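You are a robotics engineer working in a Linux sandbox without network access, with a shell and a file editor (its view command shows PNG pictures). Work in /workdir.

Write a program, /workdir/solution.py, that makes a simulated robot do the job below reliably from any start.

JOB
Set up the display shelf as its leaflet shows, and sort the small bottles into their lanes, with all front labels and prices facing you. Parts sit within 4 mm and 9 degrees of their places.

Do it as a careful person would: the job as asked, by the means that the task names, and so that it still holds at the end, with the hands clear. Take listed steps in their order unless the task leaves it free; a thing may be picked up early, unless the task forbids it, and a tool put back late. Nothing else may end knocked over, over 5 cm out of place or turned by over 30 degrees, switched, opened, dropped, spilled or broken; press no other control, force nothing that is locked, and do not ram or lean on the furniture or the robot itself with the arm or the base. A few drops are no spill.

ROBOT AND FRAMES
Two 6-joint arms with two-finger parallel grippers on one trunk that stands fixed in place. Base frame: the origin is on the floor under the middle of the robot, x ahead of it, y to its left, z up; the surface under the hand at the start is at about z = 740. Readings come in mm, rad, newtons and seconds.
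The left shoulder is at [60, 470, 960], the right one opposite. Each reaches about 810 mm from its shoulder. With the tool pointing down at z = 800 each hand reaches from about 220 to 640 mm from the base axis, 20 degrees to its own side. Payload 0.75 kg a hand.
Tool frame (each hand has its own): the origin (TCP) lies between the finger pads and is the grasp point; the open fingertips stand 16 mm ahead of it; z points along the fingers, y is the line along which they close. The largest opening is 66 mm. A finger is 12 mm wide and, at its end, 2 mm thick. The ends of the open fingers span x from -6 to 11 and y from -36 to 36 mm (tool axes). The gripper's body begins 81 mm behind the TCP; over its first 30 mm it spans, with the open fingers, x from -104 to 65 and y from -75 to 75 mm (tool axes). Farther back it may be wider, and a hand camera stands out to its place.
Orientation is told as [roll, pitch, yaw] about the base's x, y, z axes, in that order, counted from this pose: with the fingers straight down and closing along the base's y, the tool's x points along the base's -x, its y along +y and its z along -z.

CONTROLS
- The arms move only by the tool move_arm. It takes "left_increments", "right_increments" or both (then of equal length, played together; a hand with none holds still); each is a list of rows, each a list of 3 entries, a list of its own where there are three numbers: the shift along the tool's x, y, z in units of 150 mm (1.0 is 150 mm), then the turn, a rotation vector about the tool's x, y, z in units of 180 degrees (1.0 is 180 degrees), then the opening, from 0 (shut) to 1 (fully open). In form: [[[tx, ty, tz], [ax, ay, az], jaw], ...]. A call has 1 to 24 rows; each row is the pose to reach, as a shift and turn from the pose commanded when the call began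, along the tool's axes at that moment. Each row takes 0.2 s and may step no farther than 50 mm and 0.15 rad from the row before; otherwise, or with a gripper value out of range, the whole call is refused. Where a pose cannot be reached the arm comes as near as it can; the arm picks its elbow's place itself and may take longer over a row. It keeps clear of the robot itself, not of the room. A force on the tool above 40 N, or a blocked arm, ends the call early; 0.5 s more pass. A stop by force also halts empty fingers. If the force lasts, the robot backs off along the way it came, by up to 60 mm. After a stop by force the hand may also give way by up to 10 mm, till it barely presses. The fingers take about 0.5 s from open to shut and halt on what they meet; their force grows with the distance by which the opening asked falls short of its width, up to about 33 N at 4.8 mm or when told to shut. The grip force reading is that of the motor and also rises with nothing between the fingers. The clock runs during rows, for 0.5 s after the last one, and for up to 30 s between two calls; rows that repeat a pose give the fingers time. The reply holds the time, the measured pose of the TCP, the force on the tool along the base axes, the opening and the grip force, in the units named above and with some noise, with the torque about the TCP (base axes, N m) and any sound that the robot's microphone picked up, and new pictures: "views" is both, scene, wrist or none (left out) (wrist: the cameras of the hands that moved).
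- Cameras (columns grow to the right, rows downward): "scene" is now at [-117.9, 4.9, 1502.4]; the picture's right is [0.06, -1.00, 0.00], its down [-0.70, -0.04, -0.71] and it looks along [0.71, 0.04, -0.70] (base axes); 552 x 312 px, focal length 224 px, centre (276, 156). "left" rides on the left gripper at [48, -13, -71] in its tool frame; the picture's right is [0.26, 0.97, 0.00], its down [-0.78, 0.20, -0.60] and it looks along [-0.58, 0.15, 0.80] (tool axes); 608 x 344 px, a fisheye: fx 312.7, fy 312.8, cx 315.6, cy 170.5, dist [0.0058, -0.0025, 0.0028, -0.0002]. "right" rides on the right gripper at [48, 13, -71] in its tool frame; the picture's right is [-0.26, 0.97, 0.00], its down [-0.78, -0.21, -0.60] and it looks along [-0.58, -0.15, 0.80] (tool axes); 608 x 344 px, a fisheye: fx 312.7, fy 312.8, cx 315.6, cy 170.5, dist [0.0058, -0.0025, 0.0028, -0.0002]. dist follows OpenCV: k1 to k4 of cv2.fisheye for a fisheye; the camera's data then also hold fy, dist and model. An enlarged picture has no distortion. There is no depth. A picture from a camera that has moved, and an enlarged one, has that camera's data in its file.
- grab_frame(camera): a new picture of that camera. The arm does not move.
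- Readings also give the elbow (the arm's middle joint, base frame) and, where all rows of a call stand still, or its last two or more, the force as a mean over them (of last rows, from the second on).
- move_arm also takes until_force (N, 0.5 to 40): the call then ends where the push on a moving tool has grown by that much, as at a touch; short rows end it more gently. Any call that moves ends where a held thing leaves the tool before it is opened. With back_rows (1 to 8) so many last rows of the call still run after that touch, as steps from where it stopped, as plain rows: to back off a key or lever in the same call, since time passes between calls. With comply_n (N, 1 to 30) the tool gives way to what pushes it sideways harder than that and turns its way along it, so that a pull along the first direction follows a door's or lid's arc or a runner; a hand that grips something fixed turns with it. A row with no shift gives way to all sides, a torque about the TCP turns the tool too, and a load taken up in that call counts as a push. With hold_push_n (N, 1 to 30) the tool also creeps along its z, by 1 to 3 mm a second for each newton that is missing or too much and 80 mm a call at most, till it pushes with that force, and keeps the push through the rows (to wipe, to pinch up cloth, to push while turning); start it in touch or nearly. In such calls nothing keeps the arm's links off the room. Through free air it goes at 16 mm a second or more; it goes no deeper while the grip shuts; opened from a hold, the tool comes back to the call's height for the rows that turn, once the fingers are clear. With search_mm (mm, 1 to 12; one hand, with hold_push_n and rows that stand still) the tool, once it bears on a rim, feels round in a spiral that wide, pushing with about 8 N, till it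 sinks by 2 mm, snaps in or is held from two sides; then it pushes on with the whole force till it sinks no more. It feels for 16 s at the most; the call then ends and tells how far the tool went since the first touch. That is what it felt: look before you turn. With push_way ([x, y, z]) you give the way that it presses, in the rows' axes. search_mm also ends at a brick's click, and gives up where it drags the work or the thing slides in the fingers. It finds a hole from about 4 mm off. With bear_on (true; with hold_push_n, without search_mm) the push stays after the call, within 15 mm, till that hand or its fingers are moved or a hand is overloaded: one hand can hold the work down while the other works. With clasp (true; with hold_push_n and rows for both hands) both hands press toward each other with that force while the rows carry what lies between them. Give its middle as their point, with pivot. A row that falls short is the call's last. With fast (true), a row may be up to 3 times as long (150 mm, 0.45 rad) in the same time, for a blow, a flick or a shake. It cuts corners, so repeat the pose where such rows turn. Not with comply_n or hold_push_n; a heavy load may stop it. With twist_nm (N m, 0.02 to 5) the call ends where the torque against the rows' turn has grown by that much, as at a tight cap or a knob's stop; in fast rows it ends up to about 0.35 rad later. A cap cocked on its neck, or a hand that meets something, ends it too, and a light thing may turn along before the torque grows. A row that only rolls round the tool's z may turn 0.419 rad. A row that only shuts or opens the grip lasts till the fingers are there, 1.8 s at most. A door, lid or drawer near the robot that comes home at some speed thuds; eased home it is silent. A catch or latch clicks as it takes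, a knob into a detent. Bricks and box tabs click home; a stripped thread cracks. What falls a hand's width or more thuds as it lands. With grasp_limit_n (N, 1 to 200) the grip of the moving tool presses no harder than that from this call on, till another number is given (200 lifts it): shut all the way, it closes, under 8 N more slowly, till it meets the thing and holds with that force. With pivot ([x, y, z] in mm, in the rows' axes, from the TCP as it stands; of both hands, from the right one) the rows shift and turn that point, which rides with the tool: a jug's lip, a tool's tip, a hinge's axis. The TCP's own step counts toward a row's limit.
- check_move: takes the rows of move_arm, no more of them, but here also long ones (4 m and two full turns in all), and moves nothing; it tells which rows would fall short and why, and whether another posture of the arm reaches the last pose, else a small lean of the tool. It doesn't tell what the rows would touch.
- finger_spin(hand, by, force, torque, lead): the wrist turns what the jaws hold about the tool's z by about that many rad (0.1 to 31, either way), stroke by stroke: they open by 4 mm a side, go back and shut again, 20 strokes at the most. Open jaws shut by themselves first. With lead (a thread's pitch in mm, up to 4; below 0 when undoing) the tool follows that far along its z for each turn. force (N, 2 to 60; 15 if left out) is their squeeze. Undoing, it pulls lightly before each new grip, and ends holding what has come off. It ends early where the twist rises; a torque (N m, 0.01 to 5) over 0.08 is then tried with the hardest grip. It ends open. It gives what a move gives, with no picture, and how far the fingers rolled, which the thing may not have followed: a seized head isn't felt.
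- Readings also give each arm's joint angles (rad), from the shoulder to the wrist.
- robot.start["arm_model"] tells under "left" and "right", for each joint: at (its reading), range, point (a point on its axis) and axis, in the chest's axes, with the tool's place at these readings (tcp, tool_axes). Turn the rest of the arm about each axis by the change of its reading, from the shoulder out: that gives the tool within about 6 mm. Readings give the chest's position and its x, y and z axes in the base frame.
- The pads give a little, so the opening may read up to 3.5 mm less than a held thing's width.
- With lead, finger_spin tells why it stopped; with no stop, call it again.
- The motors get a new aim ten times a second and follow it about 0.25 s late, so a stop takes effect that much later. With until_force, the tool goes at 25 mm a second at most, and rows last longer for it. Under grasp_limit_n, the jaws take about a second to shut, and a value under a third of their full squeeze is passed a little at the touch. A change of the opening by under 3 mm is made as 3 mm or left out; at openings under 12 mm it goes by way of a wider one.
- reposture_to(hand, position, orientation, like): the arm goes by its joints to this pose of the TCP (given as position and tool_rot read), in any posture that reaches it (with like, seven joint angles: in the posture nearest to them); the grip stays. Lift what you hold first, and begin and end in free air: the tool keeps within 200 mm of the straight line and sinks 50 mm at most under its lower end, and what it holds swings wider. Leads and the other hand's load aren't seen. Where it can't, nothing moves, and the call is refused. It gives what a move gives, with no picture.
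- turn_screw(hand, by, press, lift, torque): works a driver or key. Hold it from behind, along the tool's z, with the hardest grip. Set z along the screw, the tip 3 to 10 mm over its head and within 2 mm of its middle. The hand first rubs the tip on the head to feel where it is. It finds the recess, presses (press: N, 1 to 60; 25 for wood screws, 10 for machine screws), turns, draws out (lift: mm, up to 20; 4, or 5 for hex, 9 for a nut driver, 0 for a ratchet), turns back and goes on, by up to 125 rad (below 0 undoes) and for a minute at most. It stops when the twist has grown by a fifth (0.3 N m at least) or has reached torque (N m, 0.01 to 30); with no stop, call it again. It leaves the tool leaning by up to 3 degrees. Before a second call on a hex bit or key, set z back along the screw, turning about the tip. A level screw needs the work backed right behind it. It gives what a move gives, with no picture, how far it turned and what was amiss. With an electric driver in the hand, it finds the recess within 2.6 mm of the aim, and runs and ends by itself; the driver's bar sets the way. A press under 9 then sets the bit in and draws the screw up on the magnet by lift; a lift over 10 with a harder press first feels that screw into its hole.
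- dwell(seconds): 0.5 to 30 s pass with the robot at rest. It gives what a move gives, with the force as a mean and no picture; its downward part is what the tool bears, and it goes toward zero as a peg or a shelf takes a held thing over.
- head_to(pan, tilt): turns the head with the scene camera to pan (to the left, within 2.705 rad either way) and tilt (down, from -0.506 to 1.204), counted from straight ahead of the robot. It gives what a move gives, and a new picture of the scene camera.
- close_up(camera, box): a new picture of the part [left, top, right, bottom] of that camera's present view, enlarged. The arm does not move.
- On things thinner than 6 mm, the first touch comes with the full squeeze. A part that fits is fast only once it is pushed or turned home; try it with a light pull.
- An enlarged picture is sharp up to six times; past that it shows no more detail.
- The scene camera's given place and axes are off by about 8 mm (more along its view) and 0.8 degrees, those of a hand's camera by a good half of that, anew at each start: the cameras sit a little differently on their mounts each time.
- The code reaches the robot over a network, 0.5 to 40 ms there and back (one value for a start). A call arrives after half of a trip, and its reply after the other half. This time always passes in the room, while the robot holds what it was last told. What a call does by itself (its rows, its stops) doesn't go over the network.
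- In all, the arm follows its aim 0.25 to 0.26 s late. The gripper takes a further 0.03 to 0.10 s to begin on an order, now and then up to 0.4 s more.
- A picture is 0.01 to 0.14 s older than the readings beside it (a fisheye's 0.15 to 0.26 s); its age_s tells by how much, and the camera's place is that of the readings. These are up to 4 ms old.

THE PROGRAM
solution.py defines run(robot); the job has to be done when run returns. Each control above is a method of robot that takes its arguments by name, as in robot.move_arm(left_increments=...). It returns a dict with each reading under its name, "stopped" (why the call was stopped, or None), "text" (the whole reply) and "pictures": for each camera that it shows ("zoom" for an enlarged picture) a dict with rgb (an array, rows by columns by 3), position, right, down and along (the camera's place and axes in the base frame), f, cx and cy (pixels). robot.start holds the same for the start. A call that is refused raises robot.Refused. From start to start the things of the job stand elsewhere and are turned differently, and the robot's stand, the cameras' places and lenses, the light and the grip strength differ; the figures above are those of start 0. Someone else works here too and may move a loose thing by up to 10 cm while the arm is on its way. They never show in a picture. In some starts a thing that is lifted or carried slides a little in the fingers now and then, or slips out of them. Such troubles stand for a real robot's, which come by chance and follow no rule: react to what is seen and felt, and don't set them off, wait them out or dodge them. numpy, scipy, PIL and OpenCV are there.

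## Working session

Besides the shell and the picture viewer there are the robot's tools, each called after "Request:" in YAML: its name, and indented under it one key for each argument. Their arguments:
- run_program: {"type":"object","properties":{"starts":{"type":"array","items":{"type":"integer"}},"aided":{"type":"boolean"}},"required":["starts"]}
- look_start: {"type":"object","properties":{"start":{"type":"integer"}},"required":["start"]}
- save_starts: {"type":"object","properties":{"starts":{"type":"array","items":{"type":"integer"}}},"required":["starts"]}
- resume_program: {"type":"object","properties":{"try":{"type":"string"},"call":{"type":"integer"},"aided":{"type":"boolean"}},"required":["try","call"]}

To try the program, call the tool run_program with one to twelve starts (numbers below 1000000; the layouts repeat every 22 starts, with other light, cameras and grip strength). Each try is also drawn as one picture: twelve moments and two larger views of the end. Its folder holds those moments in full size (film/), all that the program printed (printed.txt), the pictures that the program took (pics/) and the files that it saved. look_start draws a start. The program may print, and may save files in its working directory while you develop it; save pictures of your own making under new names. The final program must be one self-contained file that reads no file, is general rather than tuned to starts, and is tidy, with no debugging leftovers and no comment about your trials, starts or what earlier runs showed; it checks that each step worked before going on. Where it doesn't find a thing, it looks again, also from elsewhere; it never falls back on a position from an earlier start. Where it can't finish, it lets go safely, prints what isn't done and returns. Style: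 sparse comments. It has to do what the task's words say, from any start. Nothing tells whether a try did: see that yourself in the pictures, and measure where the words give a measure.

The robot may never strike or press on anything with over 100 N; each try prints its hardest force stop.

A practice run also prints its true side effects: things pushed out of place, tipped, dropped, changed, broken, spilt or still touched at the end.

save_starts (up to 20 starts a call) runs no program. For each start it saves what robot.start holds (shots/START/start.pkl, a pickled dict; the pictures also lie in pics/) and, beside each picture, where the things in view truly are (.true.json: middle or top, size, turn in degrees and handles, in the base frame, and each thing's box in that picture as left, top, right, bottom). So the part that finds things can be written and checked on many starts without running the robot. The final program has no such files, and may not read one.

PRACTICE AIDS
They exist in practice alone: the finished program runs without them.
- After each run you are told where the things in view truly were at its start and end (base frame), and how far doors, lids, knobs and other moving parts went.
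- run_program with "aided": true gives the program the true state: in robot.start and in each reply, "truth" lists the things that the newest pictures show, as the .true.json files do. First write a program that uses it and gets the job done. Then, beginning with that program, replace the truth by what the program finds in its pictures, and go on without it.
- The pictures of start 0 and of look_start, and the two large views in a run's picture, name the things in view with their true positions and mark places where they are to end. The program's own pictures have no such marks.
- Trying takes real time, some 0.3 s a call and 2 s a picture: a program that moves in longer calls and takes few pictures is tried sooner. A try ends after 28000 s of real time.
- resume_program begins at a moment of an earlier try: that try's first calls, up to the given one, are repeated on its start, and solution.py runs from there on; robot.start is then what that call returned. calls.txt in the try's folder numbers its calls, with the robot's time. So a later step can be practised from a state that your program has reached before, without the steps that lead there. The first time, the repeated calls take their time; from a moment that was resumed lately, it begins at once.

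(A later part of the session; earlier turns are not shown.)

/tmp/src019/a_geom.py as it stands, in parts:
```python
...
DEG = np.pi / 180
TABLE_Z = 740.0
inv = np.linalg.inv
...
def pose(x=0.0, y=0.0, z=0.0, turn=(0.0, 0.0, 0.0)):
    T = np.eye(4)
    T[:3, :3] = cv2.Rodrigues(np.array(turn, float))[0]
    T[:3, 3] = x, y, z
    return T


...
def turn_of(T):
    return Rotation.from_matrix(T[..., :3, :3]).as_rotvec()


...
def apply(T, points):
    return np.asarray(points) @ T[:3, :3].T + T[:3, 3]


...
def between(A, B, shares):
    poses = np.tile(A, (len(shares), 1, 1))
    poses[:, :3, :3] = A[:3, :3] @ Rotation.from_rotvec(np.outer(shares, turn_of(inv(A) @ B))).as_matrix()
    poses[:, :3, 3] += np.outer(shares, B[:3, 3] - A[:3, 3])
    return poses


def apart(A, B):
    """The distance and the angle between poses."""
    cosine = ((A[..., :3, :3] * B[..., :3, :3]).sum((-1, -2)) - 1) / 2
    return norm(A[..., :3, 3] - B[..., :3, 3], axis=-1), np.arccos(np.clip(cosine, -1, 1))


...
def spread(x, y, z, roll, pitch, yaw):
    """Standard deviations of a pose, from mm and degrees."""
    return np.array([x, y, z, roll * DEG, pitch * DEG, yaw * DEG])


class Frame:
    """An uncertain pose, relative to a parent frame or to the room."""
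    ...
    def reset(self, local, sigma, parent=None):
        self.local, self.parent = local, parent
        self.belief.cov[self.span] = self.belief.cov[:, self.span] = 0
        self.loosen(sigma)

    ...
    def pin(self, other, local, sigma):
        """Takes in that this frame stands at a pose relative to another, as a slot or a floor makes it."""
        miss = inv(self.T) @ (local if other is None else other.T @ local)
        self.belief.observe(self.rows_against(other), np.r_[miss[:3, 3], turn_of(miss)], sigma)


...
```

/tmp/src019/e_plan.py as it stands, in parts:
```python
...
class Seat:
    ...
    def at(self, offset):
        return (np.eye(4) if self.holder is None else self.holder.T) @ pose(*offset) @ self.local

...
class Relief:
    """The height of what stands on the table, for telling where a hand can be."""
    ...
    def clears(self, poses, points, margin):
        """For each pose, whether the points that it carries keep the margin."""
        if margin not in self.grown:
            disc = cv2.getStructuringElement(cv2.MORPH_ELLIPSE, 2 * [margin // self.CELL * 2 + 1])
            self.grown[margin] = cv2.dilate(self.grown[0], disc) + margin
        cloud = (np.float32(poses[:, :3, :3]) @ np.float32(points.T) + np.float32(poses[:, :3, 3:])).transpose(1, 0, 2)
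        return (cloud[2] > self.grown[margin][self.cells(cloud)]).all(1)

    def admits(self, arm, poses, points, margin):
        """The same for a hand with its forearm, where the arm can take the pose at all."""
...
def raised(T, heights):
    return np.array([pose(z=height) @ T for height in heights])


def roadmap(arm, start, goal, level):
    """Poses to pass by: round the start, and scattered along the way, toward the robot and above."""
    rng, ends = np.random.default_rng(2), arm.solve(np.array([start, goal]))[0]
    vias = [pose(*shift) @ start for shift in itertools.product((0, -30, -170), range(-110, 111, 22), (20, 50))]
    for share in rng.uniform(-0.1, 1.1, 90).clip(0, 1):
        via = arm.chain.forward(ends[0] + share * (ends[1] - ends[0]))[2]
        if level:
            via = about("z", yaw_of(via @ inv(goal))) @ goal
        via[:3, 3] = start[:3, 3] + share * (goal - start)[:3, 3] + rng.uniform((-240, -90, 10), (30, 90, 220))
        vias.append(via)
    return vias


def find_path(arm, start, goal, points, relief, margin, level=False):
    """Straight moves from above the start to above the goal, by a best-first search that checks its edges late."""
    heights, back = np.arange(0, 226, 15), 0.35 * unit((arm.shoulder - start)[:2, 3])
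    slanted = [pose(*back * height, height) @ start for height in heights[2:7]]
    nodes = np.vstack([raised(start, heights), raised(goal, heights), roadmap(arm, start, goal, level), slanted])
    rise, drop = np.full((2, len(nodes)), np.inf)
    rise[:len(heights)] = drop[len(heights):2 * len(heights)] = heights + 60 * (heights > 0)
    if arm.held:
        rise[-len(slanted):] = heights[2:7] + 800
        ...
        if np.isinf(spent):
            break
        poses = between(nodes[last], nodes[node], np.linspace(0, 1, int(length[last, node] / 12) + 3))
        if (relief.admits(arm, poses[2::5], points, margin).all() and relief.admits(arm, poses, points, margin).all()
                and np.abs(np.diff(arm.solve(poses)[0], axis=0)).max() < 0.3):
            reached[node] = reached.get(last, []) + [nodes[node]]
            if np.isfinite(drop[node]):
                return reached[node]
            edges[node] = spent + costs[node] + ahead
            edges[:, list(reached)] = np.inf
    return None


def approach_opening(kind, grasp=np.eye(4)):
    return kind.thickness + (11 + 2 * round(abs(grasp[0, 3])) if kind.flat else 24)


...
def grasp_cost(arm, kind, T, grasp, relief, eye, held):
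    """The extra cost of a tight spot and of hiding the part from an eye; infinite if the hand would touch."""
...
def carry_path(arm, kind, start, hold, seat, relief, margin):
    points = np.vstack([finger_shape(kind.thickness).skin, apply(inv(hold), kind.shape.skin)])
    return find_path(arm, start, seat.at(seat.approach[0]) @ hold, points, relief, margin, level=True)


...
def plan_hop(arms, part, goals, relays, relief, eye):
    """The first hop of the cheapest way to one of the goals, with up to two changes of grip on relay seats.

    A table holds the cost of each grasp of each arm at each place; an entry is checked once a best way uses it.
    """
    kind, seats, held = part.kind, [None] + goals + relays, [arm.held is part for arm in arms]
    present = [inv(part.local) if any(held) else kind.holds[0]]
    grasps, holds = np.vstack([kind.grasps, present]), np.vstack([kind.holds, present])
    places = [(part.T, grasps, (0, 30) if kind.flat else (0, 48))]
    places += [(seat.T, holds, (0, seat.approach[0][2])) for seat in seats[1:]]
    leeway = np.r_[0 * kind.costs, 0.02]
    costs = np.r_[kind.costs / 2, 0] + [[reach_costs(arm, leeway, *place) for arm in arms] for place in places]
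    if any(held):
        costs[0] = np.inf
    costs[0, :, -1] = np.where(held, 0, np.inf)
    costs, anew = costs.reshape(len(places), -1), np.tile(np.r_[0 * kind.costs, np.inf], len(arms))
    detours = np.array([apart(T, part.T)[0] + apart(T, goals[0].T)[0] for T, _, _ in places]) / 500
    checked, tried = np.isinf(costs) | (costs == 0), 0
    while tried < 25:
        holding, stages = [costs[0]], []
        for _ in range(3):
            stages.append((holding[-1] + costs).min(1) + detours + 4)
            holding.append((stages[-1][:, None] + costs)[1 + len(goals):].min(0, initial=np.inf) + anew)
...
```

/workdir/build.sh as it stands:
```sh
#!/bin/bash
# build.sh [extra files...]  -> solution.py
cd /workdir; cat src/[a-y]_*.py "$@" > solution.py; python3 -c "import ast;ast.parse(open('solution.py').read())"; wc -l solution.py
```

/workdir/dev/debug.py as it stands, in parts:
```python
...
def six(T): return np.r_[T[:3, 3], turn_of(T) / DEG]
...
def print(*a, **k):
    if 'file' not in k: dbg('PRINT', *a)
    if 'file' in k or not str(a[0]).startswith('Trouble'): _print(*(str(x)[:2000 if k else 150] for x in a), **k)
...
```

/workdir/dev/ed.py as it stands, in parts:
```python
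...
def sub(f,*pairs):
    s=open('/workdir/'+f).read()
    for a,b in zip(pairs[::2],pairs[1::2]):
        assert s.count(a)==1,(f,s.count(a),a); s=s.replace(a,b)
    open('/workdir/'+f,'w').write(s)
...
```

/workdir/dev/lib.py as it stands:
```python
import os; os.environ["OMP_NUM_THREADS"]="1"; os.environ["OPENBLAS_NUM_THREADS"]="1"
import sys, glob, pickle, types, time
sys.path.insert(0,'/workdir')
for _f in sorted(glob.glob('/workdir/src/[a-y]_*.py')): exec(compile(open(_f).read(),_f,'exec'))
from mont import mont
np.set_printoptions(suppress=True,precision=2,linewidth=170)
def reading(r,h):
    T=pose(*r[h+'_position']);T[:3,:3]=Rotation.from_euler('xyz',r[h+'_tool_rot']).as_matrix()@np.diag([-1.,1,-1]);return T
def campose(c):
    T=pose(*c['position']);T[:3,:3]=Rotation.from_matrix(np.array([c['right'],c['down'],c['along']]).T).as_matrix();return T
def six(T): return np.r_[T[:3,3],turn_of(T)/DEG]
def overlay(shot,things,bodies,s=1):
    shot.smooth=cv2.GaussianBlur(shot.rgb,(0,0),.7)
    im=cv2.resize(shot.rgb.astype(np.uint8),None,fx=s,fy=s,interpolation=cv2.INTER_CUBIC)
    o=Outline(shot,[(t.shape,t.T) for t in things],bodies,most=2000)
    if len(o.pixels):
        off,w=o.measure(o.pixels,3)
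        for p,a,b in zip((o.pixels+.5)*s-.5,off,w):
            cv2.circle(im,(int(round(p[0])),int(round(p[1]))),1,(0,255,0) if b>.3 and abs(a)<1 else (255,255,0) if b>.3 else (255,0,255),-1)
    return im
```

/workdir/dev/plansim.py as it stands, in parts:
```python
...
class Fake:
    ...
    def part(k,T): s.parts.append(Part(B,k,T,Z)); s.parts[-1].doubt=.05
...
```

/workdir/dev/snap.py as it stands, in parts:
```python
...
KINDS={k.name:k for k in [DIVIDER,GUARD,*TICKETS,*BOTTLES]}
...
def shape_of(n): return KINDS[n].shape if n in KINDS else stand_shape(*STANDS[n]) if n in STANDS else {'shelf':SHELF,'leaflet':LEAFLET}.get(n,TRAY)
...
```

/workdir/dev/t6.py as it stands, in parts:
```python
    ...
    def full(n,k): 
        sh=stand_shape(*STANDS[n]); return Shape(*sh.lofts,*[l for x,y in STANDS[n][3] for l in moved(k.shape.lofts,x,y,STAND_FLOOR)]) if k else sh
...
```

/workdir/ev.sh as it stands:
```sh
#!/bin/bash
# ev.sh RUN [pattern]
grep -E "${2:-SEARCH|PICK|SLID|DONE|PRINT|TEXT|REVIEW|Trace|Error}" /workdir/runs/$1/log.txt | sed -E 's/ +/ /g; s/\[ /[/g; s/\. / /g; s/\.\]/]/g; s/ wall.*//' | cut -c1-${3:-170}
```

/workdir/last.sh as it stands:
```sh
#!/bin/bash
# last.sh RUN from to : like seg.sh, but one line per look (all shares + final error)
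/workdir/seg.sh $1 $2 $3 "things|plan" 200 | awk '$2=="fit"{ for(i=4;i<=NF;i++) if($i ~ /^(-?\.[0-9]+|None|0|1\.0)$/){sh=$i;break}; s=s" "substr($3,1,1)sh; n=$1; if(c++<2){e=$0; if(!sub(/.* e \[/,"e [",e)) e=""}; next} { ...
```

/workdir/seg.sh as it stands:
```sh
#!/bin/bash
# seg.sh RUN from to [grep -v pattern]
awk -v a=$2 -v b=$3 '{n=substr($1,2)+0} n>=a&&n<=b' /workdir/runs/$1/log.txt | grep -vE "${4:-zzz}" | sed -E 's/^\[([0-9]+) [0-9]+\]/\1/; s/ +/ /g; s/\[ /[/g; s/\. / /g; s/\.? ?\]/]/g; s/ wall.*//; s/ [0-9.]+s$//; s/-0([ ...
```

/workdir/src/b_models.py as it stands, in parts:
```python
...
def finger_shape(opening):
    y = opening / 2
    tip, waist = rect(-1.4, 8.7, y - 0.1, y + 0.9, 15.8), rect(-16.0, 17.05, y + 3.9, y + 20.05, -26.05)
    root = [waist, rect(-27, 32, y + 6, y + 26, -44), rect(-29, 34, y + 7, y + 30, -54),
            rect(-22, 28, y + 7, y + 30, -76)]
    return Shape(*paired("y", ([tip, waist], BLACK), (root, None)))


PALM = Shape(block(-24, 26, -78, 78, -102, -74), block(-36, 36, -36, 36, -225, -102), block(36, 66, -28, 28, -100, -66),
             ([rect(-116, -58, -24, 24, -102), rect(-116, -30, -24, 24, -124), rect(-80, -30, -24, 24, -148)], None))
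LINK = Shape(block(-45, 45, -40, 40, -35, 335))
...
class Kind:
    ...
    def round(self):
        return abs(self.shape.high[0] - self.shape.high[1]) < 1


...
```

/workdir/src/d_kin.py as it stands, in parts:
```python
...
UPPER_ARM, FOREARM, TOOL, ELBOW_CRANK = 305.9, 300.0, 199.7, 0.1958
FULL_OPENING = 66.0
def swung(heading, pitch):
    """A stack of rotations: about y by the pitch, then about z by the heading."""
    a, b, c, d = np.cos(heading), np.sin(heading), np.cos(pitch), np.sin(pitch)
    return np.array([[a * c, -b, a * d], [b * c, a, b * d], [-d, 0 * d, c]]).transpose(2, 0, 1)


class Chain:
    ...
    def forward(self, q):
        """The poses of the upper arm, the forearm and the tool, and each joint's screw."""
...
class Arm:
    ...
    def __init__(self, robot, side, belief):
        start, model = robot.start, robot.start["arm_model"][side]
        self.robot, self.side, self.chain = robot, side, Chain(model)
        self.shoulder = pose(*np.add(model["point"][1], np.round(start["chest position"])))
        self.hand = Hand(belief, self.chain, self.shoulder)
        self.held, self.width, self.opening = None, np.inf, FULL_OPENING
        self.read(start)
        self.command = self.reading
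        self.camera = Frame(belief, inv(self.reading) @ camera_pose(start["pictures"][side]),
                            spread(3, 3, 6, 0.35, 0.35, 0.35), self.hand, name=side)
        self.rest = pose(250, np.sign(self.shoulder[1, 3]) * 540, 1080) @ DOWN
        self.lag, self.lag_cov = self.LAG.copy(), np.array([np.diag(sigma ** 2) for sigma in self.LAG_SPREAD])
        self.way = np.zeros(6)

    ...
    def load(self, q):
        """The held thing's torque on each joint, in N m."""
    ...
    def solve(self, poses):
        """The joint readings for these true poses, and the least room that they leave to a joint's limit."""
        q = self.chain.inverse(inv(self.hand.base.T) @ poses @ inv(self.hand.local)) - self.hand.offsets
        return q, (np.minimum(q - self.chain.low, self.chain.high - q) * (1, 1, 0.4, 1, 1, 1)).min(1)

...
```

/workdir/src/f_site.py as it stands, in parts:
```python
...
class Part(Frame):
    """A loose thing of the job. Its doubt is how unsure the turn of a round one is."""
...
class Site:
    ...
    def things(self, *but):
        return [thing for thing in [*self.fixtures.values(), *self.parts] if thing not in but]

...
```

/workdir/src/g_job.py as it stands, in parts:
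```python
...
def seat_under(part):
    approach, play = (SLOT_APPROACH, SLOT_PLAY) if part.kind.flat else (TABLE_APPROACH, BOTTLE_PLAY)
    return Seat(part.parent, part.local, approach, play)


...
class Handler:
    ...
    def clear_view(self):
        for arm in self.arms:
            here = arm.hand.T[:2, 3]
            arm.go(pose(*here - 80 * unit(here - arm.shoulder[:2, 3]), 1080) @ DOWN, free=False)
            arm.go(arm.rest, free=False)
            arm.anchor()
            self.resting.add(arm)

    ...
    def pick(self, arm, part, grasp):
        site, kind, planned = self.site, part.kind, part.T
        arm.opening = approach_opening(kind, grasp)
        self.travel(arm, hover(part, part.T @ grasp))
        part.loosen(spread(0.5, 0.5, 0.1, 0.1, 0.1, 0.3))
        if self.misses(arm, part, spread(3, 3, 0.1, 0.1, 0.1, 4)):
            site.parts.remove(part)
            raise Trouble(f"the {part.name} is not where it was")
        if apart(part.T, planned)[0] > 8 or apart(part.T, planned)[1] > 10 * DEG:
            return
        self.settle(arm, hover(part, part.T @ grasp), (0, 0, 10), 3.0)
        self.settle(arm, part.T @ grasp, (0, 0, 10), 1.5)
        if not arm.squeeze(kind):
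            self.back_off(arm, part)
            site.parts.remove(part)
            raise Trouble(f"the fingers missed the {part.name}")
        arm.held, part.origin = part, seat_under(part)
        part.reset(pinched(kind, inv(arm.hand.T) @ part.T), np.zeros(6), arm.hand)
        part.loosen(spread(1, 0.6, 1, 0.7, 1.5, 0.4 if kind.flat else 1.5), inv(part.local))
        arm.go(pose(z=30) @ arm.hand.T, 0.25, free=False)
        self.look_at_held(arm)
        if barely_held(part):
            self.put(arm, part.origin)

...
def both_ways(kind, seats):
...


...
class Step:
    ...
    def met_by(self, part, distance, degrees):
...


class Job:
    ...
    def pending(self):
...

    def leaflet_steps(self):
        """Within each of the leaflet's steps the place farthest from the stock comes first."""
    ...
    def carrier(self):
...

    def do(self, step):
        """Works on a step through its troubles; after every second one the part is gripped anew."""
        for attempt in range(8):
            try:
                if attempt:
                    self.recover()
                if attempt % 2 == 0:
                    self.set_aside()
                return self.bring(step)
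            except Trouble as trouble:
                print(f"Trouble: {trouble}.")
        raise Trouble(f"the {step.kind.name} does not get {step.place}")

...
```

```bash
cd /workdir; ./ev.sh 019_start145 "PICK|DONE|release|PRINT" 150 | head -42; ./last.sh 019_start145 76 112 130 | tail -42
```

```text
[64 78] PICK left divider [394 346 748 -0 -0 -17] tool z [-0.22, -0.61, -0.77] x [-0.19, -0.74, 0.64] at [1 57 34] room 0.52
[93 128] release [0.3 -0 -0.7 0.8 -0 -0.1] [-0.2 -0 0.2]
[98 132] DONE divider [0.7 -0.1 -0.1 0 -0.6 0.1] est-true [-14.2 3.6 0.5] yaw 1 tilt 1/0
[98 132] PICK left divider [395 346 748 -0 -1 -16] tool z [-0.21, -0.61, -0.77] x [-0.19, -0.74, 0.64] at [1 57 34] room 0.52
[121 174] release [0.6 0.7 -0.8 1 0.7 -0.7] [-0 -0.4 0.1]
[126 178] DONE divider [0.7 0.4 -0.8 0 -0.4 0.1] est-true [-14.9 4.1 -0.2] yaw 0 tilt 0/0
[126 178] PICK left divider [395 346 747 -0 -0 -17] tool z [-0.14, -0.48, -0.87] x [-0.25, -0.83, 0.5] at [0 57 35] room 0.48
[151 220] release [1 0.8 -1.6 -0.1 0.8 -1.3] [-0.1 -0.4 -0.4]
[156 225] DONE divider [0.5 -0.1 -0.2 0 -0.8 -0.5] est-true [-14.4 3.7 0.4] yaw -0 tilt 1/0
[156 225] PICK left divider [395 346 748 -0 -1 -17] tool z [-0.14, -0.48, -0.87] x [-0.26, -0.83, 0.5] at [0 57 35] room 0.48
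[179 264] release [1 1.5 -1.2 0.9 1.5 -1 ] [-0.1 0 -0.1]
[184 268] DONE divider [0.5 0.8 -0.2 -0 -0.1 -0.1] est-true [-14.8 3.4 0.4] yaw 0 tilt 0/0
[184 268] PICK left divider [395 346 748 -0 -0 -17] tool z [-0.14, -0.48, -0.87] x [-0.25, -0.83, 0.5] at [0 57 35] room 0.49
[210 312] release [0.9 1.4 -1 1.1 1.4 -0.2] [-0.3 -0.2 0.1]
[215 316] DONE divider [0.7 0.8 -0.1 -0 -0.5 -0.1] est-true [-14.8 3.4 0.5] yaw 0 tilt 1/0
[215 316] PICK left divider [395 346 748 -0 -1 -17] tool z [-0.14, -0.48, -0.87] x [-0.25, -0.83, 0.5] at [0 57 35] room 0.49
[239 356] release [0.9 1 -1 0.3 1 -0.8] [-0.1 -0.1 -0.2]
[244 361] DONE divider [0.5 0.3 -0.1 -0 -0.4 -0.3] est-true [-15 3.9 0.5] yaw -0 tilt 0/0
[244 361] PICK left divider [395 346 748 -0 -0 -17] tool z [-0.14, -0.48, -0.87] x [-0.26, -0.83, 0.5] at [0 57 35] room 0.49
[265 400] release [0.9 0.5 -1 0 0.5 -0.7] [-0.1 -0.2 -0.3]
[270 404] DONE divider [0.1 -0.3 -0.1 -0 -0.5 -0.4] est-true [-14.6 3.5 0.5] yaw -0 tilt 1/0
[270 404] PICK left divider [395 345 748 -0 -1 -17] tool z [-0.14, -0.48, -0.87] x [-0.26, -0.83, 0.5] at [0 57 35] room 0.49
[294 444] release [0 0.5 -0.6 0.9 0.5 -0.4] [-0.1 -0 0.3]
[299 449] DONE divider [0.4 0.4 -0.1 -0 -0.5 0.1] est-true [-15.2 4.1 0.5] yaw 0 tilt 1/0
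[299 449] PRINT Trouble: no divider can be brought right of lane 3.
[305 455] PICK left divider [395 345 748 -0 -0 -17] tool z [0.11, 0.33, -0.94] x [-0.27, -0.9, -0.34] at [0 -49 39] room 0.48
[330 488] release [0.6 0.9 -0 1 0.9 -0.2] [0.1 -0.2 0.1]
[335 493] DONE divider [0.3 0.9 -0 -0 0 0.2] est-true [-12 2.5 0.1] yaw 0 tilt 0/0
[335 493] PICK left divider [362 355 748 -0 -0 -17] tool z [0.11, 0.33, -0.94] x [-0.27, -0.9, -0.34] at [0 1 39] room 0.40
[368 530] release [0.8 2.2 -0.3 0.1 2.2 -1.4] [0.4 -0.1 -0.3]
[373 535] DONE divider [0.3 0.3 -0 0 -0.1 -0 ] est-true [-12 2.6 1 ] yaw 0 tilt 0/0
[373 535] PICK left divider [329 365 748 -0 -0 -17] tool z [-0.05, -0.17, -0.98] x [-0.28, -0.94, 0.17] at [0 -20 37] room 0.33
[403 578] release [0.3 -0 -2.4 0.3 -0 -1.3] [-0.4 -0.2 0 ]
[408 582] DONE divider [0.1 0.1 -0.1 -0 -0.1 -0.1] est-true [-14.9 3 1 ] yaw 0 tilt 0/0
[408 582] PICK left front guard [626 71 748 -0 -1 -0] tool z [0.16, -0.34, -0.93] x [0.06, 0.94, -0.34] at [-5 111 37] room 0.07
[442 619] release [0.1 0.1 -0.9 0.7 0.1 -0.6] [-0.1 0.3 0.1]
[447 624] DONE front guard [-0.2 0.1 -0.1 -0 0.2 0 ] est-true [-13.3 1.6 0.5] yaw 0 tilt 0/0
[447 624] PICK right toilet cleaner ticket [393 -273 748 -0 -0 -4] tool z [0.03, 0.34, -0.94] x [0.06, 0.94, 0.34] at [0 -24 40] room 0.41
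[478 664] release [0.6 1 0.1 0.9 1 -0.7] [0.8 -0.2 0.3]
[483 668] DONE toilet cleaner ticket [0.1 0.5 -0.2 -0 0.4 0.1] est-true [-12.6 1.7 0.4] yaw 0 tilt 0/0
[483 668] PICK left toilet cleaner ticket [370 29 756 -0 0 0] tool z [-0.01, -0.0, -1.0] x [-0.01, 1.0, -0.0] at [0 -4 42] room 0.22
[526 718] release [-0.2 1.4 1.1 0.1 1.4 -0.9] [1.8 -0.2 0.3]
77 s.98 l.75 s.98 l.75 e [-14.4 3.2 .4] yaw 1 tilt 2/3
77 CARRY left divider [394 346 748 0 0 -17]
78 go left [412 401 824] err [-.1 -.3 -.1] [0 -.1 0] w 3.0 
80 s.98 l.88 e [-14.5 3 .1] yaw 1 tilt 2/3
81 go left [411 401 825] err [-.5 0 -.1] [-.1 .3 .1] w 3.0 
83 s.99 l.81 s.99 l.81 e [-14.3 3.9 .6] yaw 0 tilt 0/1
83 put
84 go left [411 402 797] err [-1.6 0 .5] [-.1 .4 -.1] w 3.0 
85 go left [411 402 797] err [.6 .4 -.3] [.1 -.2 .1] w 3.0 
87 s.93 l.73 s.93 l.73 e [-14.4 3.7 -.4] yaw 1 tilt 0/0
88 go left [411 402 798] err [.7 .1 -.4] [-.1 0 .1] w 3.0 
89 go left [411 402 798] err [-.2 .4 -.4] [.1 0 0] w 3.0 
90 go left [411 402 786] err [.1 -.6 .5] [-.3 .2 -.1] w 3.0 F[-4.5, -.1, 3.2]
91 go left [411 402 777] err [.3 -.5 3.4] [-.2 0 .1] w 3.0 F[-2.2, 1.6, 10.1]
93 s.96 l.87 s.96 l.89 e [-14 3.8 -.8] yaw 1 tilt 0/1
93 release [.3 0 -.7 .8 0 -.1] [-.2 0 .2]
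94 go left [412 401 780] err [.2 -.1 -.1] [-.1 0 0] w 3.0 F[-2.0, -.6, 5.9]
95 grip left 15.0 14.8 .2 shift [0 .1 .2 0 0 0]
96 go left [412 401 830] err [-1 -.3 .2] [.1 .3 .1] w 14.8 
98 s.95 l.82 s.97 l.85 e [-14.2 3.6 .5] yaw 1 tilt 1/0
98 DONE divider [.7 -.1 -.1 0 -.6 .1] e [-14.2 3.6 .5] yaw 1 tilt 1/0
98 PICK left divider [395 346 748 0 -1 -16] tool z [-.21, -.61, -.77] x [-.19, -.74, .64] at [1 57 34] room .52
99 go left [411 400 846] err [.3 .1 -.8] [.1 -.1 .1] w 17.8 
100 go left [412 400 845] err [.4 -.5 -.2] [0 -.2 -.3] w 17.8 
101 go left [412 400 830] err [-.2 0 1.4] [.3 -.3 0] w 17.8 
103 s.96 l.88 e [-14.1 3.7 .4] yaw 1 tilt 1/0
104 go left [412 400 782] err [-.4 .8 -.6] [.1 .2 .1] w 17.8 
105 grip left 0 3.0 32.9 shift [0 -.4 .3 .2 .2 .1]
106 go left [412 401 811] err [1.3 0 .1] [-.1 .2 .1] w 3.0 F[6.9, .7, -6.5]
108 s.98 l.77 s.98 l.77 e [-15.1 3.4 0] yaw 0 tilt 2/3
108 CARRY left divider [395 346 748 0 0 -17]
109 go left [413 401 826] err [.3 .2 .1] [-.1 .3 .1] w 3.0 
111 s.98 l.91 e [-14.8 3.6 .5] yaw 0 tilt 3/3
112 go left [411 401 826] err [1.1 -.9 .4] [-.4 -.1 -.1] w 3.0 
```

```bash
cd /workdir; cat dev/plansim.py; grep -E " plan " runs/019_start145/log.txt | sed -n '1,6p;36,48p'
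```

```text
from snap import *
import lib
class Fake:
    def __init__(s,start): s.start=start
    def head_to(s,**k): return dict(pictures={})
def frame2(a,b):
    d=unit((a-b)[:2]); return pose(*b[:2],0)@about('z',np.arctan2(-d[0],d[1]))
_d=pickle.load(open('/workdir/runs/014_start5/snap/581.pkl','rb'))
_R=[(n,T) for n,T in _d['things'] if n in [b.name for b in BOTTLES] and T[1,3]<0]
_a=min(_R,key=lambda e:norm(e[1][:2,3]-(527,-119)))[1];_b=min(_R,key=lambda e:norm(e[1][:2,3]-(530,-207)))[1]
_R=[(n,inv(frame2(_a[:3,3],_b[:3,3]))@T) for n,T in _R]
import json
def build(n,off=(0,0)):
    st=pickle.load(open(f'/workdir/shots/{n}/start.pkl','rb')); job=Job(Fake(st)); s=job.site; B=s.belief
    tr=json.load(open(glob.glob(f'/workdir/shots/{n}/pics/*scene*.true.json')[0])); tr=tr if isinstance(tr,list) else tr['things']
    P=[pose(*np.add(t['centre'][:2],off),TABLE_Z)@about('z',(t['yaw']+90)*DEG) for t in tr]; c=np.array([T[:3,3] for T in P]); Z=np.zeros(6)
    def fix(name,T,shape): s.fixtures[name]=Frame(B,T,Z,None,shape,name)
    def part(k,T): s.parts.append(Part(B,k,T,Z)); s.parts[-1].doubt=.05
    def at(p,T): T=T.copy();T[:3,3]=p;return T
    for name,T in (('divider stand',P[1]),('guard stand',P[3]),('ticket stand',at(c[4:8].mean(0),P[4]))): fix(name,T,stand_shape(*STANDS[name]))
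    for k,T in zip(STOCK[:8],P): part(k,pose(z=STAND_FLOOR)@T)
    for t,T in zip(tr[8:14],P[8:14]): part([b for b in BOTTLES if b.name in t['name']][0],pose(z=4)@T)
    F=frame2(c[14],c[15])
    for nm,T in _R: part(KINDS[nm],F@T)
    L=at(c[8:14].mean(0),frame2(c[8],c[10])); R=at(np.r_[np.mean([p.T[:2,3] for p in s.parts[-6:]],0),TABLE_Z],F)
    fix('tray 1',L,TRAY);fix('tray 2',R,TRAY)
    x=408+45*(n in (0,12,15,18))+off[0]; y=(L[1,3]+R[1,3])/2-15
    fix('shelf',pose(x,y,TABLE_Z),SHELF); fix('leaflet',pose(x+290,c[3,1],TABLE_Z),LEAFLET)
    s.order=[0,1,2,3]; s.bare=np.array(list(itertools.product(range(230,351,20),range(-300,301,20),[TABLE_Z])))
    job.steps=job.leaflet_steps(); return job
def length(path): return sum(apart(a,b)[0]+130*apart(a,b)[1] for a,b in zip(path,path[1:]))
def sim(n,upto=20,first=0,off=(0,0)):
    job=build(n,off); s=job.site; out=[]; t=time.process_time(); here={a:a.rest for a in s.arms}; tot=0
    for i,step in enumerate(job.steps[:upto]):
        w=''
        for k in range(4*(i>=first)):
            parts=[p for p in job.loose() if p.kind is step.kind]
            hop=job.choose(parts,both_ways(step.kind,[step.seat]))
            if not hop: w+='!!'; break
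            a,p=hop.arm,hop.part
            for o in s.arms:
                if o is not a: here[o]=o.rest
            fs=finger_shape(approach_opening(p.kind,hop.grasp)).skin
            for m in (18,10,5,0):
                path=m and find_path(a,here[a],hover(p,p.T@hop.grasp),fs,Relief(s.things()),m)
                if path: break
            w+=a.side[0]+{18:'',10:"'",5:'"',0:'?'}[m]+'%d'%round(np.degrees(np.arccos(-hop.grasp[2,2]))/10)
            if p.kind is GUARD or p.kind.cap is None and abs(hop.grasp[2,1])>.01: w+='(%d,%d)'%(hop.grasp[1,3],np.degrees(np.arcsin(abs(hop.grasp[2,1]))))
            p.local=hop.seat.T; here[a]=hover(p,p.T@inv(pinched(p.kind,inv(hop.grasp)))); tot+=1
            if step.met_by(p,3,6): step.part=p; break
        if not step.part: step.part=[p for p in job.loose() if p.kind is step.kind][0]; step.part.local=step.seat.T
        out.append(w)
    print(n,'y%d'%s.fixtures['shelf'].T[1,3],' '.join(out),'| %d %.0fs'%(tot,time.process_time()-t),flush=True)
if __name__=='__main__':
    for n in sys.argv[1:]: sim(int(n))
[64 78]   plan divider 8.8 0.7s
[64 78]   plan divider 8.8 0.6s
[64 78]   plan divider 8.7 4.0s
[77 102]   plan divider 15.9 11.5s
[98 132]   plan divider 8.8 3.6s
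[98 132]   plan divider 8.8 0.5s
[314 472]   plan divider 6.7 0.1s
[335 493]   plan divider 7.7 0.6s
[335 493]   plan divider 7.7 0.7s
[345 506]   plan divider 5.8 0.1s
[373 535]   plan divider 6.6 0.7s
[383 548]   plan divider 5.3 0.4s
[408 582]   plan front guard 14.8 0.4s
[418 596]   plan front guard 5.5 0.1s
[447 624]   plan toilet cleaner ticket 17.8 1.1s
[459 642]   plan toilet cleaner ticket 17.5 0.4s
[483 668]   plan toilet cleaner ticket 8.6 0.6s
[496 689]   plan toilet cleaner ticket 5.9 0.0s
[499 692]   plan toilet cleaner ticket 7.8 0.0s
```

```bash
cd /workdir/dev; cat > fromsnap.py <<'EOF'
from plansim import *
def from_snap(run,i):
    st=pickle.load(open('/workdir/shots/0/start.pkl','rb')); job=Job(Fake(st)); s=job.site; B=s.belief; Z=np.zeros(6)
    d=pickle.load(open(f'/workdir/runs/{run}/snap/{i}.pkl','rb')); fr=[]
    for n,T in d['things']:
        if n in KINDS: s.parts.append(Part(B,KINDS[n],T,Z)); fr.append(s.parts[-1])
        else: s.fixtures[n]=Frame(B,T,Z,None,shape_of(n),n); fr.append(s.fixtures[n])
    for a,(side,T,w,_,held) in zip(s.arms,d['arms']):
        a.hand.q=d['q'][side][0]; a.hand.shape=finger_shape(w); a.width=w
        for _ in range(3): a.hand.pin(None,T,spread(.1,.1,.1,.02,.02,.02))
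        if held is not None: p=a.held=fr[held]; p.origin=seat_under(p); p.reset(inv(a.hand.T)@p.T,Z,a.hand)
    s.order=[0,1,2,3]; s.bare=np.array(list(itertools.product(range(230,351,20),range(-300,301,20),[TABLE_Z])))
    job.steps=job.leaflet_steps()
    for st in job.steps: st.part=next((p for p in s.parts if p.kind is st.kind and st.met_by(p,4,8)),None)
    return job
EOF
python3 - <<'EOF'
from fromsnap import *
job=from_snap('019_start145',77); s=job.site; a=job.carrier(); p=a.held; step=job.pending()[0]
R=Relief(s.things(p)); hold=inv(p.local); print(six(hold), a.solve(a.hand.T[None]))
for seat in both_ways(p.kind,[step.seat]):
    print(six(seat.T), a.solve(raised(seat.T@hold,(0,46,90,130))), grasp_cost(a,p.kind,seat.T,hold,R,s.camera.T[:3,3],True))
    for m in (12,8):
        t=time.time(); path=carry_path(a,p.kind,a.hand.T,hold,seat,R,m); print(m,path and [six(T)[:3].round() for T in path],time.time()-t)
print(a.chain.low,a.chain.high)
EOF
```

```text
[   0.05   57.77   32.05  104.2  -104.17   37.63] (array([[-0.14,  0.58,  1.8 ,  0.71,  1.24,  0.77]]), array([0.52]))
[482.16  -9.75 756.59  -0.     0.    90.3 ] (array([[ 1.09,  0.94,  1.14, -0.77,  0.9 , -1.57],
       [ 1.09,  0.85,  1.14, -0.72,  0.96, -1.65],
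       [ 1.09,  0.79,  1.11, -0.68,  1.03, -1.73],
       [ 1.09,  0.74,  1.06, -0.64,  1.1 , -1.81]]), array([0.27, 0.27, 0.25, 0.23])) 1.2000000000000002
12 None 3.1115968227386475
8 None 3.029477834701538
[482.16  -9.75 756.59  -0.    -0.   -89.7 ] (array([[0.65, 1.41, 0.18, 0.52, 2.11, 0.76],
       [0.65, 1.35, 0.18, 0.54, 2.17, 0.79],
       [0.65, 1.29, 0.18, 0.56, 2.21, 0.83],
       [0.65, 1.24, 0.18, 0.57, 2.26, 0.86]]), array([-0.19, -0.14, -0.12, -0.12])) inf
12 None 0.023560285568237305
8 None 0.020628690719604492
[-3.04 -1.81  0.48 -3.04  0.15 -3.04] [3.04 1.21 3.1  3.04 2.19 3.04]
```

```bash
cd /workdir/dev; python3 - <<'EOF'
from fromsnap import *
job=from_snap('019_start145',77); s=job.site; a=job.carrier(); p=a.held; step=job.pending()[0]
R=Relief(s.things(p)); hold=inv(p.local); seat=step.seat
pts=np.vstack([finger_shape(4).skin, apply(inv(hold), p.shape.skin)]); goal=seat.at(seat.approach[0])@hold; start=a.hand.T
H=np.arange(0,226,15)
def why(P):
    q,room=a.solve(P); fore=P@pose(z=-TOOL); fore[:,:3,:3]=swung(a.chain.sense*q[:,0],q[:,1]+q[:,2])
    return ''.join('R' if r<=0 else 'p' if not b else 'P' if not c else 'F' if not d else '.' for r,b,c,d in zip(room,R.clears(P,pts,8),R.clears(P,PALM.skin,8),R.clears(fore@pose(z=-FOREARM),LINK.skin,8)))
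print(why(raised(start,H)),why(raised(goal,H)), six(goal)[:3], goal[:3,2])
print(why(np.array(roadmap(a,start,goal,True))))
for h in (30,90,150,210):
  for g in (0,90,180): print(h,g,why(between(pose(z=h)@start,pose(z=g)@goal,np.linspace(0,1,30))))
EOF
```

```text
................ ................ [419.39 -10.04 834.65] [ 0.64  0.   -0.77]
..................p.p.........p.p.p.p.p...p.pppppppppppppppppppppp..R.RRp.....R.R.....Rp....R....RR.RR....R.....pp...R.......p.......p...........R..pR.p....
30 0 .................RRR..........
30 90 ..............................
30 180 ..................R...........
90 0 ..................R...........
90 90 ..................R...........
90 180 ..................R...........
150 0 ..............................
150 90 ..................R...........
150 180 ..................R...........
210 0 ..................R...........
210 90 ..................R...........
210 180 ..................R...........
```

```bash
cd /workdir/dev; python3 - <<'EOF'
from ed import *
sub('src/e_plan.py',
'''    for share in rng.uniform(-0.1, 1.1, 90).clip(0, 1):
        via = arm.chain.forward(ends[0] + share * (ends[1] - ends[0]))[2]
        if level:
''','''    for k, share in enumerate(rng.uniform(-0.1, 1.1, 130).clip(0, 1)):
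        via = arm.chain.forward(ends[0] + (share if k % 3 else rng.random()) * (ends[1] - ends[0]))[2]
        if rng.random() < level:
''',
'''"""Poses to pass by: round the start, and scattered along the way, toward the robot and above."""''',
'''"""Poses to pass by: round the start, and scattered along the way. Level is the share that keep the goal's tilt."""''',
'margin, level=False):','margin, level=0.0):',
'margin, level=True)','margin, 0.7 if kind.flat else 1)',
'''    if any(held):
        costs[0] = np.inf
''','''    for side, arm in enumerate(arms):
        for distance, angle in (apart(part.T @ grasps, earlier) for earlier in arm.picks):
            costs[0, side] += 0.6 * ((distance < 30) & (angle < 25 * DEG))
    if any(held):
        costs[0] = np.inf
''',
'''checked once a best way uses it.
''','''checked once a best way uses it.
    A grasp costs more each time that it has been tried.
''')
sub('src/d_kin.py','self.held, self.width, self.opening = None, np.inf, FULL_OPENING','self.held, self.picks, self.width, self.opening = None, [], np.inf, FULL_OPENING')
sub('src/g_job.py','''        arm.opening = approach_opening(kind, grasp)
''','''        arm.picks.append(part.T @ grasp)
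        arm.opening = approach_opening(kind, grasp)
''','''        for attempt in range(8):
''','''        for arm in self.arms:
            arm.picks.clear()
        for attempt in range(8):
''')
EOF
python3 - <<'EOF'
from fromsnap import *
job=from_snap('019_start145',77); s=job.site; a=job.carrier(); p=a.held; step=job.pending()[0]
R=Relief(s.things(p)); hold=inv(p.local)
for m in (18,12,8):
    t=time.time(); path=carry_path(a,p.kind,a.hand.T,hold,step.seat,R,m); print(m,path and [six(T@p.local).round() for T in path],time.time()-t)
EOF
timeout 560 bash ps.sh 20
```

```text
18 None 3.235947847366333
12 None 3.190192937850952
8 None 3.098141670227051
0 y64 l5(57,2) l2 l2 l2(139,14) r2l2 r3 r2 r2 l2 l2l3 r0l3 l4 r6 r2l3 l5 l5 r4r5 r5 r4 l2r3 | 26 30s
1 y61 l4(57,2) l1 l1 l3(112,12) r1l2 r2 r2 r2 l2 l2 r0l4 l3 r5 r3l1 l5 l3 r4l2 r5 r3 l3 | 24 23s
2 y156 l1 l1 l0 l2(33,6) l4 l2 r4 r2 l2 l1 r5l2 l1 r3l1 r7 l3 l1 r5l1 r6 r5 l1 | 23 20s
3 y-32 r6(-54,5) l3 l2 r3(-112,8) r2 r0 r2 r1 l2 l1l4 r0l4 r5 l3 r2 l5 l5 r5 r4 r1 l1r1 | 23 28s
4 y62 l2 l2 l0 l2(111,2) r0l2 r2 r0 r2 l2 l1 r2l4 l3 r5 r3l1 l5 l3 r3l2 r5 r3 l3 | 24 23s
5 y117 l1 l1 l0 l2(33,12) r0l1 l2 r2 r0 l2 l1 r0l4 l2 r7 r3l1 l4 l3 r4l2 r5 r5 l3 | 24 27s
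6 y96 l2 l2 l2 l3(28,12) r0l2 l2(23,6) r1 r0 l2 l2 r1l3 l3 r6 r3l1 l4 l2 r3l3 r5 r4 l3 | 24 20s
7 y66 l2 l2 l0 l3(112,5) r2l2 r2 r0 r0 l2 l2 r0l4 l3 r5 r3l1 l4 l3 r3l2 r5 r3 l1r3 | 25 21s
8 y0 l2r5 l3 l1(2,9) l2(111,14) r4 r1 r0 r2 l2 l1l4 r2l4 r5 l5 r3l3 l5 l5 r3r2 r3 r1 l1r1 | 26 34s
9 y63 l2 l2 l0 l2(111,12) r0l2 r2 r0 r2 l2 l1l4 r0l4 l3 r5 r3l1 l4 l5 r3l2 r5 r3 l3r3 | 26 32s
10 y39 l4(-57,3) l1 l1 l2(111,8) r4 r2 r1 r2 l2 l2 r1l4 l4 r5 r1l3 l5 l3 r3r4 r5 r3 l1r1 | 24 25s
11 y98 l2 l1 l1 l2(111,8) r0l1 r3 r2 r2 l2 l2 r2l4 l2 r6 r1l1 l4 l2 r4l2 r5 r4 l3 | 24 21s
12 y64 l3 l2 l2 l3(111,18) r0l2 r3 r2 r2 l2 r1l3 l3l3 l3 r6 r2l3 l5 l6 r4l4 r5 r4 l1r3 | 26 25s
13 y44 l3 l2 l1 l2(111,8) r4 r2 r0 r2 l2 l1l4 r0l4 r6 l3 r3l3 l5 l5 r3r3 r5 r3 l3r1 | 25 32s
14 y55 l3 l2 l1 l3(112,2) r4 r2 r2 r2 l2 l2 r0l4 l4 r5 r3l1 l4 l4 r4r3 r5 r3 l1r3 | 24 22s
15 y115 l2 l2 l1 l2(111,12) r2l2 l4(19,2) r2 r2 l2 l2l3 r0l3 l3 r3l1 r7 l4 l5 r4l3 r7 r5 l3 | 25 25s
16 y53 l2 l1 l1 l2(111,14) r4 r2 r0 r0 l2 l2 r0l3 l3 r5 r3l1 l4 l5 r3l3 r5 r3 l4 | 23 22s
17 y12 l5(57,2) l2 l2 l2(111,14) r3(-6,9) r2 r2 r0 l2 l1l4 r0l4 r5 l3 r1l3 l5 l5 r3r2 r3 r3 l3r1 | 25 36s
18 y113 l2 l2 l1 l2(111,14) r2l2 l4 r2 r2 l2 r2l5 l2l3l3 l3 r2l3 r7 l4 l6 r5l2 r6 r5 l1r3 | 27 23s
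19 y55 l3 l2 l1 l2(111,12) r4(-19,5) r2 r2 r1(-22,6) l2 l2 r0l4 l4 r5 r3l1 l4 l4 r3l3 r5 r3 l1r3 | 24 24s
20 y59 l4(57,2) l2 l1 l2(111,5) r4 r2 r0 r0 l2 l2 r0l4 l4 r5 r3l1 l4 l5 r3l3 r5 r3 l1r3 | 24 32s
21 y3 l2r5 l2 l2 l2(111,12) r4 r2 r2 r0 l2 l2l4 r2l4 r5 l3 r1l3 l5 l5 r2r2 r3 r1 l3r1 | 26 27s
```

```bash
cd /workdir/dev; python3 - <<'EOF'
from fromsnap import *
job=from_snap('019_start145',77); s=job.site; a=job.carrier(); p=a.held; step=job.pending()[0]
R=Relief(s.things(p)); hold=inv(p.local); seat=step.seat
pts=np.vstack([finger_shape(4).skin, apply(inv(hold), p.shape.skin)]); goal=seat.at(seat.approach[0])@hold; start=a.hand.T
print(a.solve(between(pose(z=90)@start,pose(z=90)@goal,np.linspace(0,1,12)))[0])
print(a.solve(np.array([start,goal,seat.T@hold]))[0], six(seat.T), [six(e.T) for e in both_ways(p.kind,[seat])])
V=np.array(roadmap(a,start,goal,.7))[66:]; q,r=a.solve(V); ok=R.admits(a,V,pts,8); print(q[ok][:,3].round(1))
EOF
```

```text
[[-0.14  0.39  1.76  0.67  1.43  0.91]
 [-0.06  0.32  1.86  0.77  1.27  1.05]
 [ 0.03  0.25  1.95  0.86  1.11  1.2 ]
 [ 0.14  0.2   2.02  0.94  0.92  1.36]
 [ 0.28  0.16  2.06  0.99  0.72  1.56]
 [ 0.43  0.15  2.07  0.94  0.52  1.84]
 [ 0.58  0.17  2.03  0.67  0.35  2.35]
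 [ 0.73  0.22  1.95  0.01  0.31 -3.06]
 [ 0.85  0.3   1.82 -0.47  0.43 -2.38]
 [ 0.95  0.41  1.64 -0.63  0.63 -2.06]
 [ 1.03  0.54  1.4  -0.65  0.86 -1.89]
 [ 1.09  0.73  1.07 -0.64  1.11 -1.81]]
[[-0.14  0.58  1.8   0.71  1.24  0.77]
 [ 1.09  0.85  1.16 -0.73  0.96 -1.64]
 [ 1.09  0.94  1.14 -0.77  0.9  -1.57]] [482.16  -9.75 756.59  -0.     0.    90.3 ] [array([482.16,  -9.75, 756.59,  -0.  ,   0.  ,  90.3 ]), array([482.16,  -9.75, 756.59,  -0.  ,  -0.  , -89.7 ])]
[-0.6  0.5 -0.5 -0.4 -0.5 -0.2  0.7  0.4  0.6  0.   0.6  0.7 -0.5  0.2 -0.5 -0.6 -0.4  0.6 -0.1 -0.7 -0.6  0.8 -0.8  0.1  0.8  0.7  0.8 -0.6 -0.3 -0.6 -0.4 -0.5 -0.3
 -0.4  0.1 -0.   0.6  0.8 -0.4  0.6 -0.7 -0.5 -0.5 -0.8 -0.4  0.4 -0.   0.6 -0.4  0.7 -0.7 -0.4  0.1  0.1  0.6  0.8 -0.  -0.3  0.5 -0.7 -0.1  0.7 -0.1  0.7  0.8  0.
  0.3 -0.7  0.2  0.3 -0.5  0.8  0.4  0.1 -0.5  0.5 -0.6  0.7  0.6  0.6  0.6  0.1 -0.2 -0.7 -0.6 -0.5 -0.7 -0.7  0.5 -0.3  0.5  0.1 -0.4 -0.9 -0.2 -0.6 -0.8]
```

```bash
cd /workdir/dev; python3 - <<'EOF'
from ed import *
sub('src/e_plan.py',
'''    for k, share in enumerate(rng.uniform(-0.1, 1.1, 130).clip(0, 1)):
        via = arm.chain.forward(ends[0] + (share if k % 3 else rng.random()) * (ends[1] - ends[0]))[2]
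        if rng.random() < level:
''','''    for share in rng.uniform(-0.1, 1.1, 120).clip(0, 1):
        via = arm.chain.forward(ends[0] + share * (ends[1] - ends[0]))[2]
        if level:
''',
'''"""Poses to pass by: round the start, and scattered along the way. Level is the share that keep the goal's tilt."""''',
'''"""Poses to pass by: round the start, and scattered along the way, toward the robot and above."""''',
'margin, level=0.0):','margin, level=False):',
'margin, 0.7 if kind.flat else 1)','margin, level=True)',
'''            edges[node] = spent + costs[node] + ahead
''','''            halfway, room = arm.solve(between(nodes[node], nodes, np.full(len(nodes), 0.5)))
            smooth = (room > 0) & (np.abs(halfway - (q + q[node]) / 2).max(1) < 1.2)
            edges[node] = np.where(smooth, spent + costs[node] + ahead, np.inf)
''')
sub('src/a_geom.py','''    poses = np.tile(A, (len(shares), 1, 1))
    poses[:, :3, :3] = A[:3, :3] @ Rotation.from_rotvec(np.outer(shares, turn_of(inv(A) @ B))).as_matrix()
    poses[:, :3, 3] += np.outer(shares, B[:3, 3] - A[:3, 3])
''','''    poses, shares = np.tile(A, (len(shares), 1, 1)), np.c_[shares]
    poses[:, :3, :3] = A[:3, :3] @ Rotation.from_rotvec(shares * turn_of(inv(A) @ B)).as_matrix()
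    poses[:, :3, 3] += shares * (B - A)[..., :3, 3]
''')
EOF
python3 - <<'EOF'
from fromsnap import *
job=from_snap('019_start145',77); s=job.site; a=job.carrier(); p=a.held; step=job.pending()[0]
R=Relief(s.things(p)); hold=inv(p.local)
for m in (18,12,8):
    t=time.time(); path=carry_path(a,p.kind,a.hand.T,hold,step.seat,R,m); print(m,path and [six(T@p.local).round() for T in path],time.time()-t)
EOF
timeout 560 bash ps.sh 20 | sed -E 's/^([0-9]+) .*(\|.*)/\1 \2/' | tr '\n' ';'; cat o0.txt o1.txt | grep -E "[!?'\"]"
```

```text
18 [array([394., 347., 852.,   0.,   2., -16.]), array([ 252.,  274.,  929.,    0.,   -0., -120.]), array([477., -10., 818.,  -0.,   0.,  90.])] 0.29396700859069824
12 [array([394., 347., 822.,   0.,   2., -16.]), array([ 252.,  274.,  929.,    0.,   -0., -120.]), array([477., -10., 818.,  -0.,   0.,  90.])] 0.37836122512817383
8 [array([394., 347., 807.,   0.,   2., -16.]), array([ 252.,  274.,  929.,    0.,   -0., -120.]), array([477., -10., 803.,  -0.,   0.,  90.])] 0.3773806095123291
0 | 26 27s;1 | 24 38s;2 | 23 23s;3 | 23 22s;4 | 24 20s;5 | 24 28s;6 | 24 22s;7 | 25 19s;8 | 26 26s;9 | 26 36s;10 | 24 21s;11 | 24 24s;12 | 26 25s;13 | 25 36s;14 | 24 21s;15 | 25 26s;16 | 23 19s;17 | 25 35s;18 | 27 22s;19 | 24 25s;20 | 24 27s;21 | 26 27s;
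```

```bash
cd /workdir; ./build.sh dev/debug.py; rm -rf /tmp/src022; cp -r src /tmp/src022; rm -f m*.png
```

```text
2040 solution.py
```

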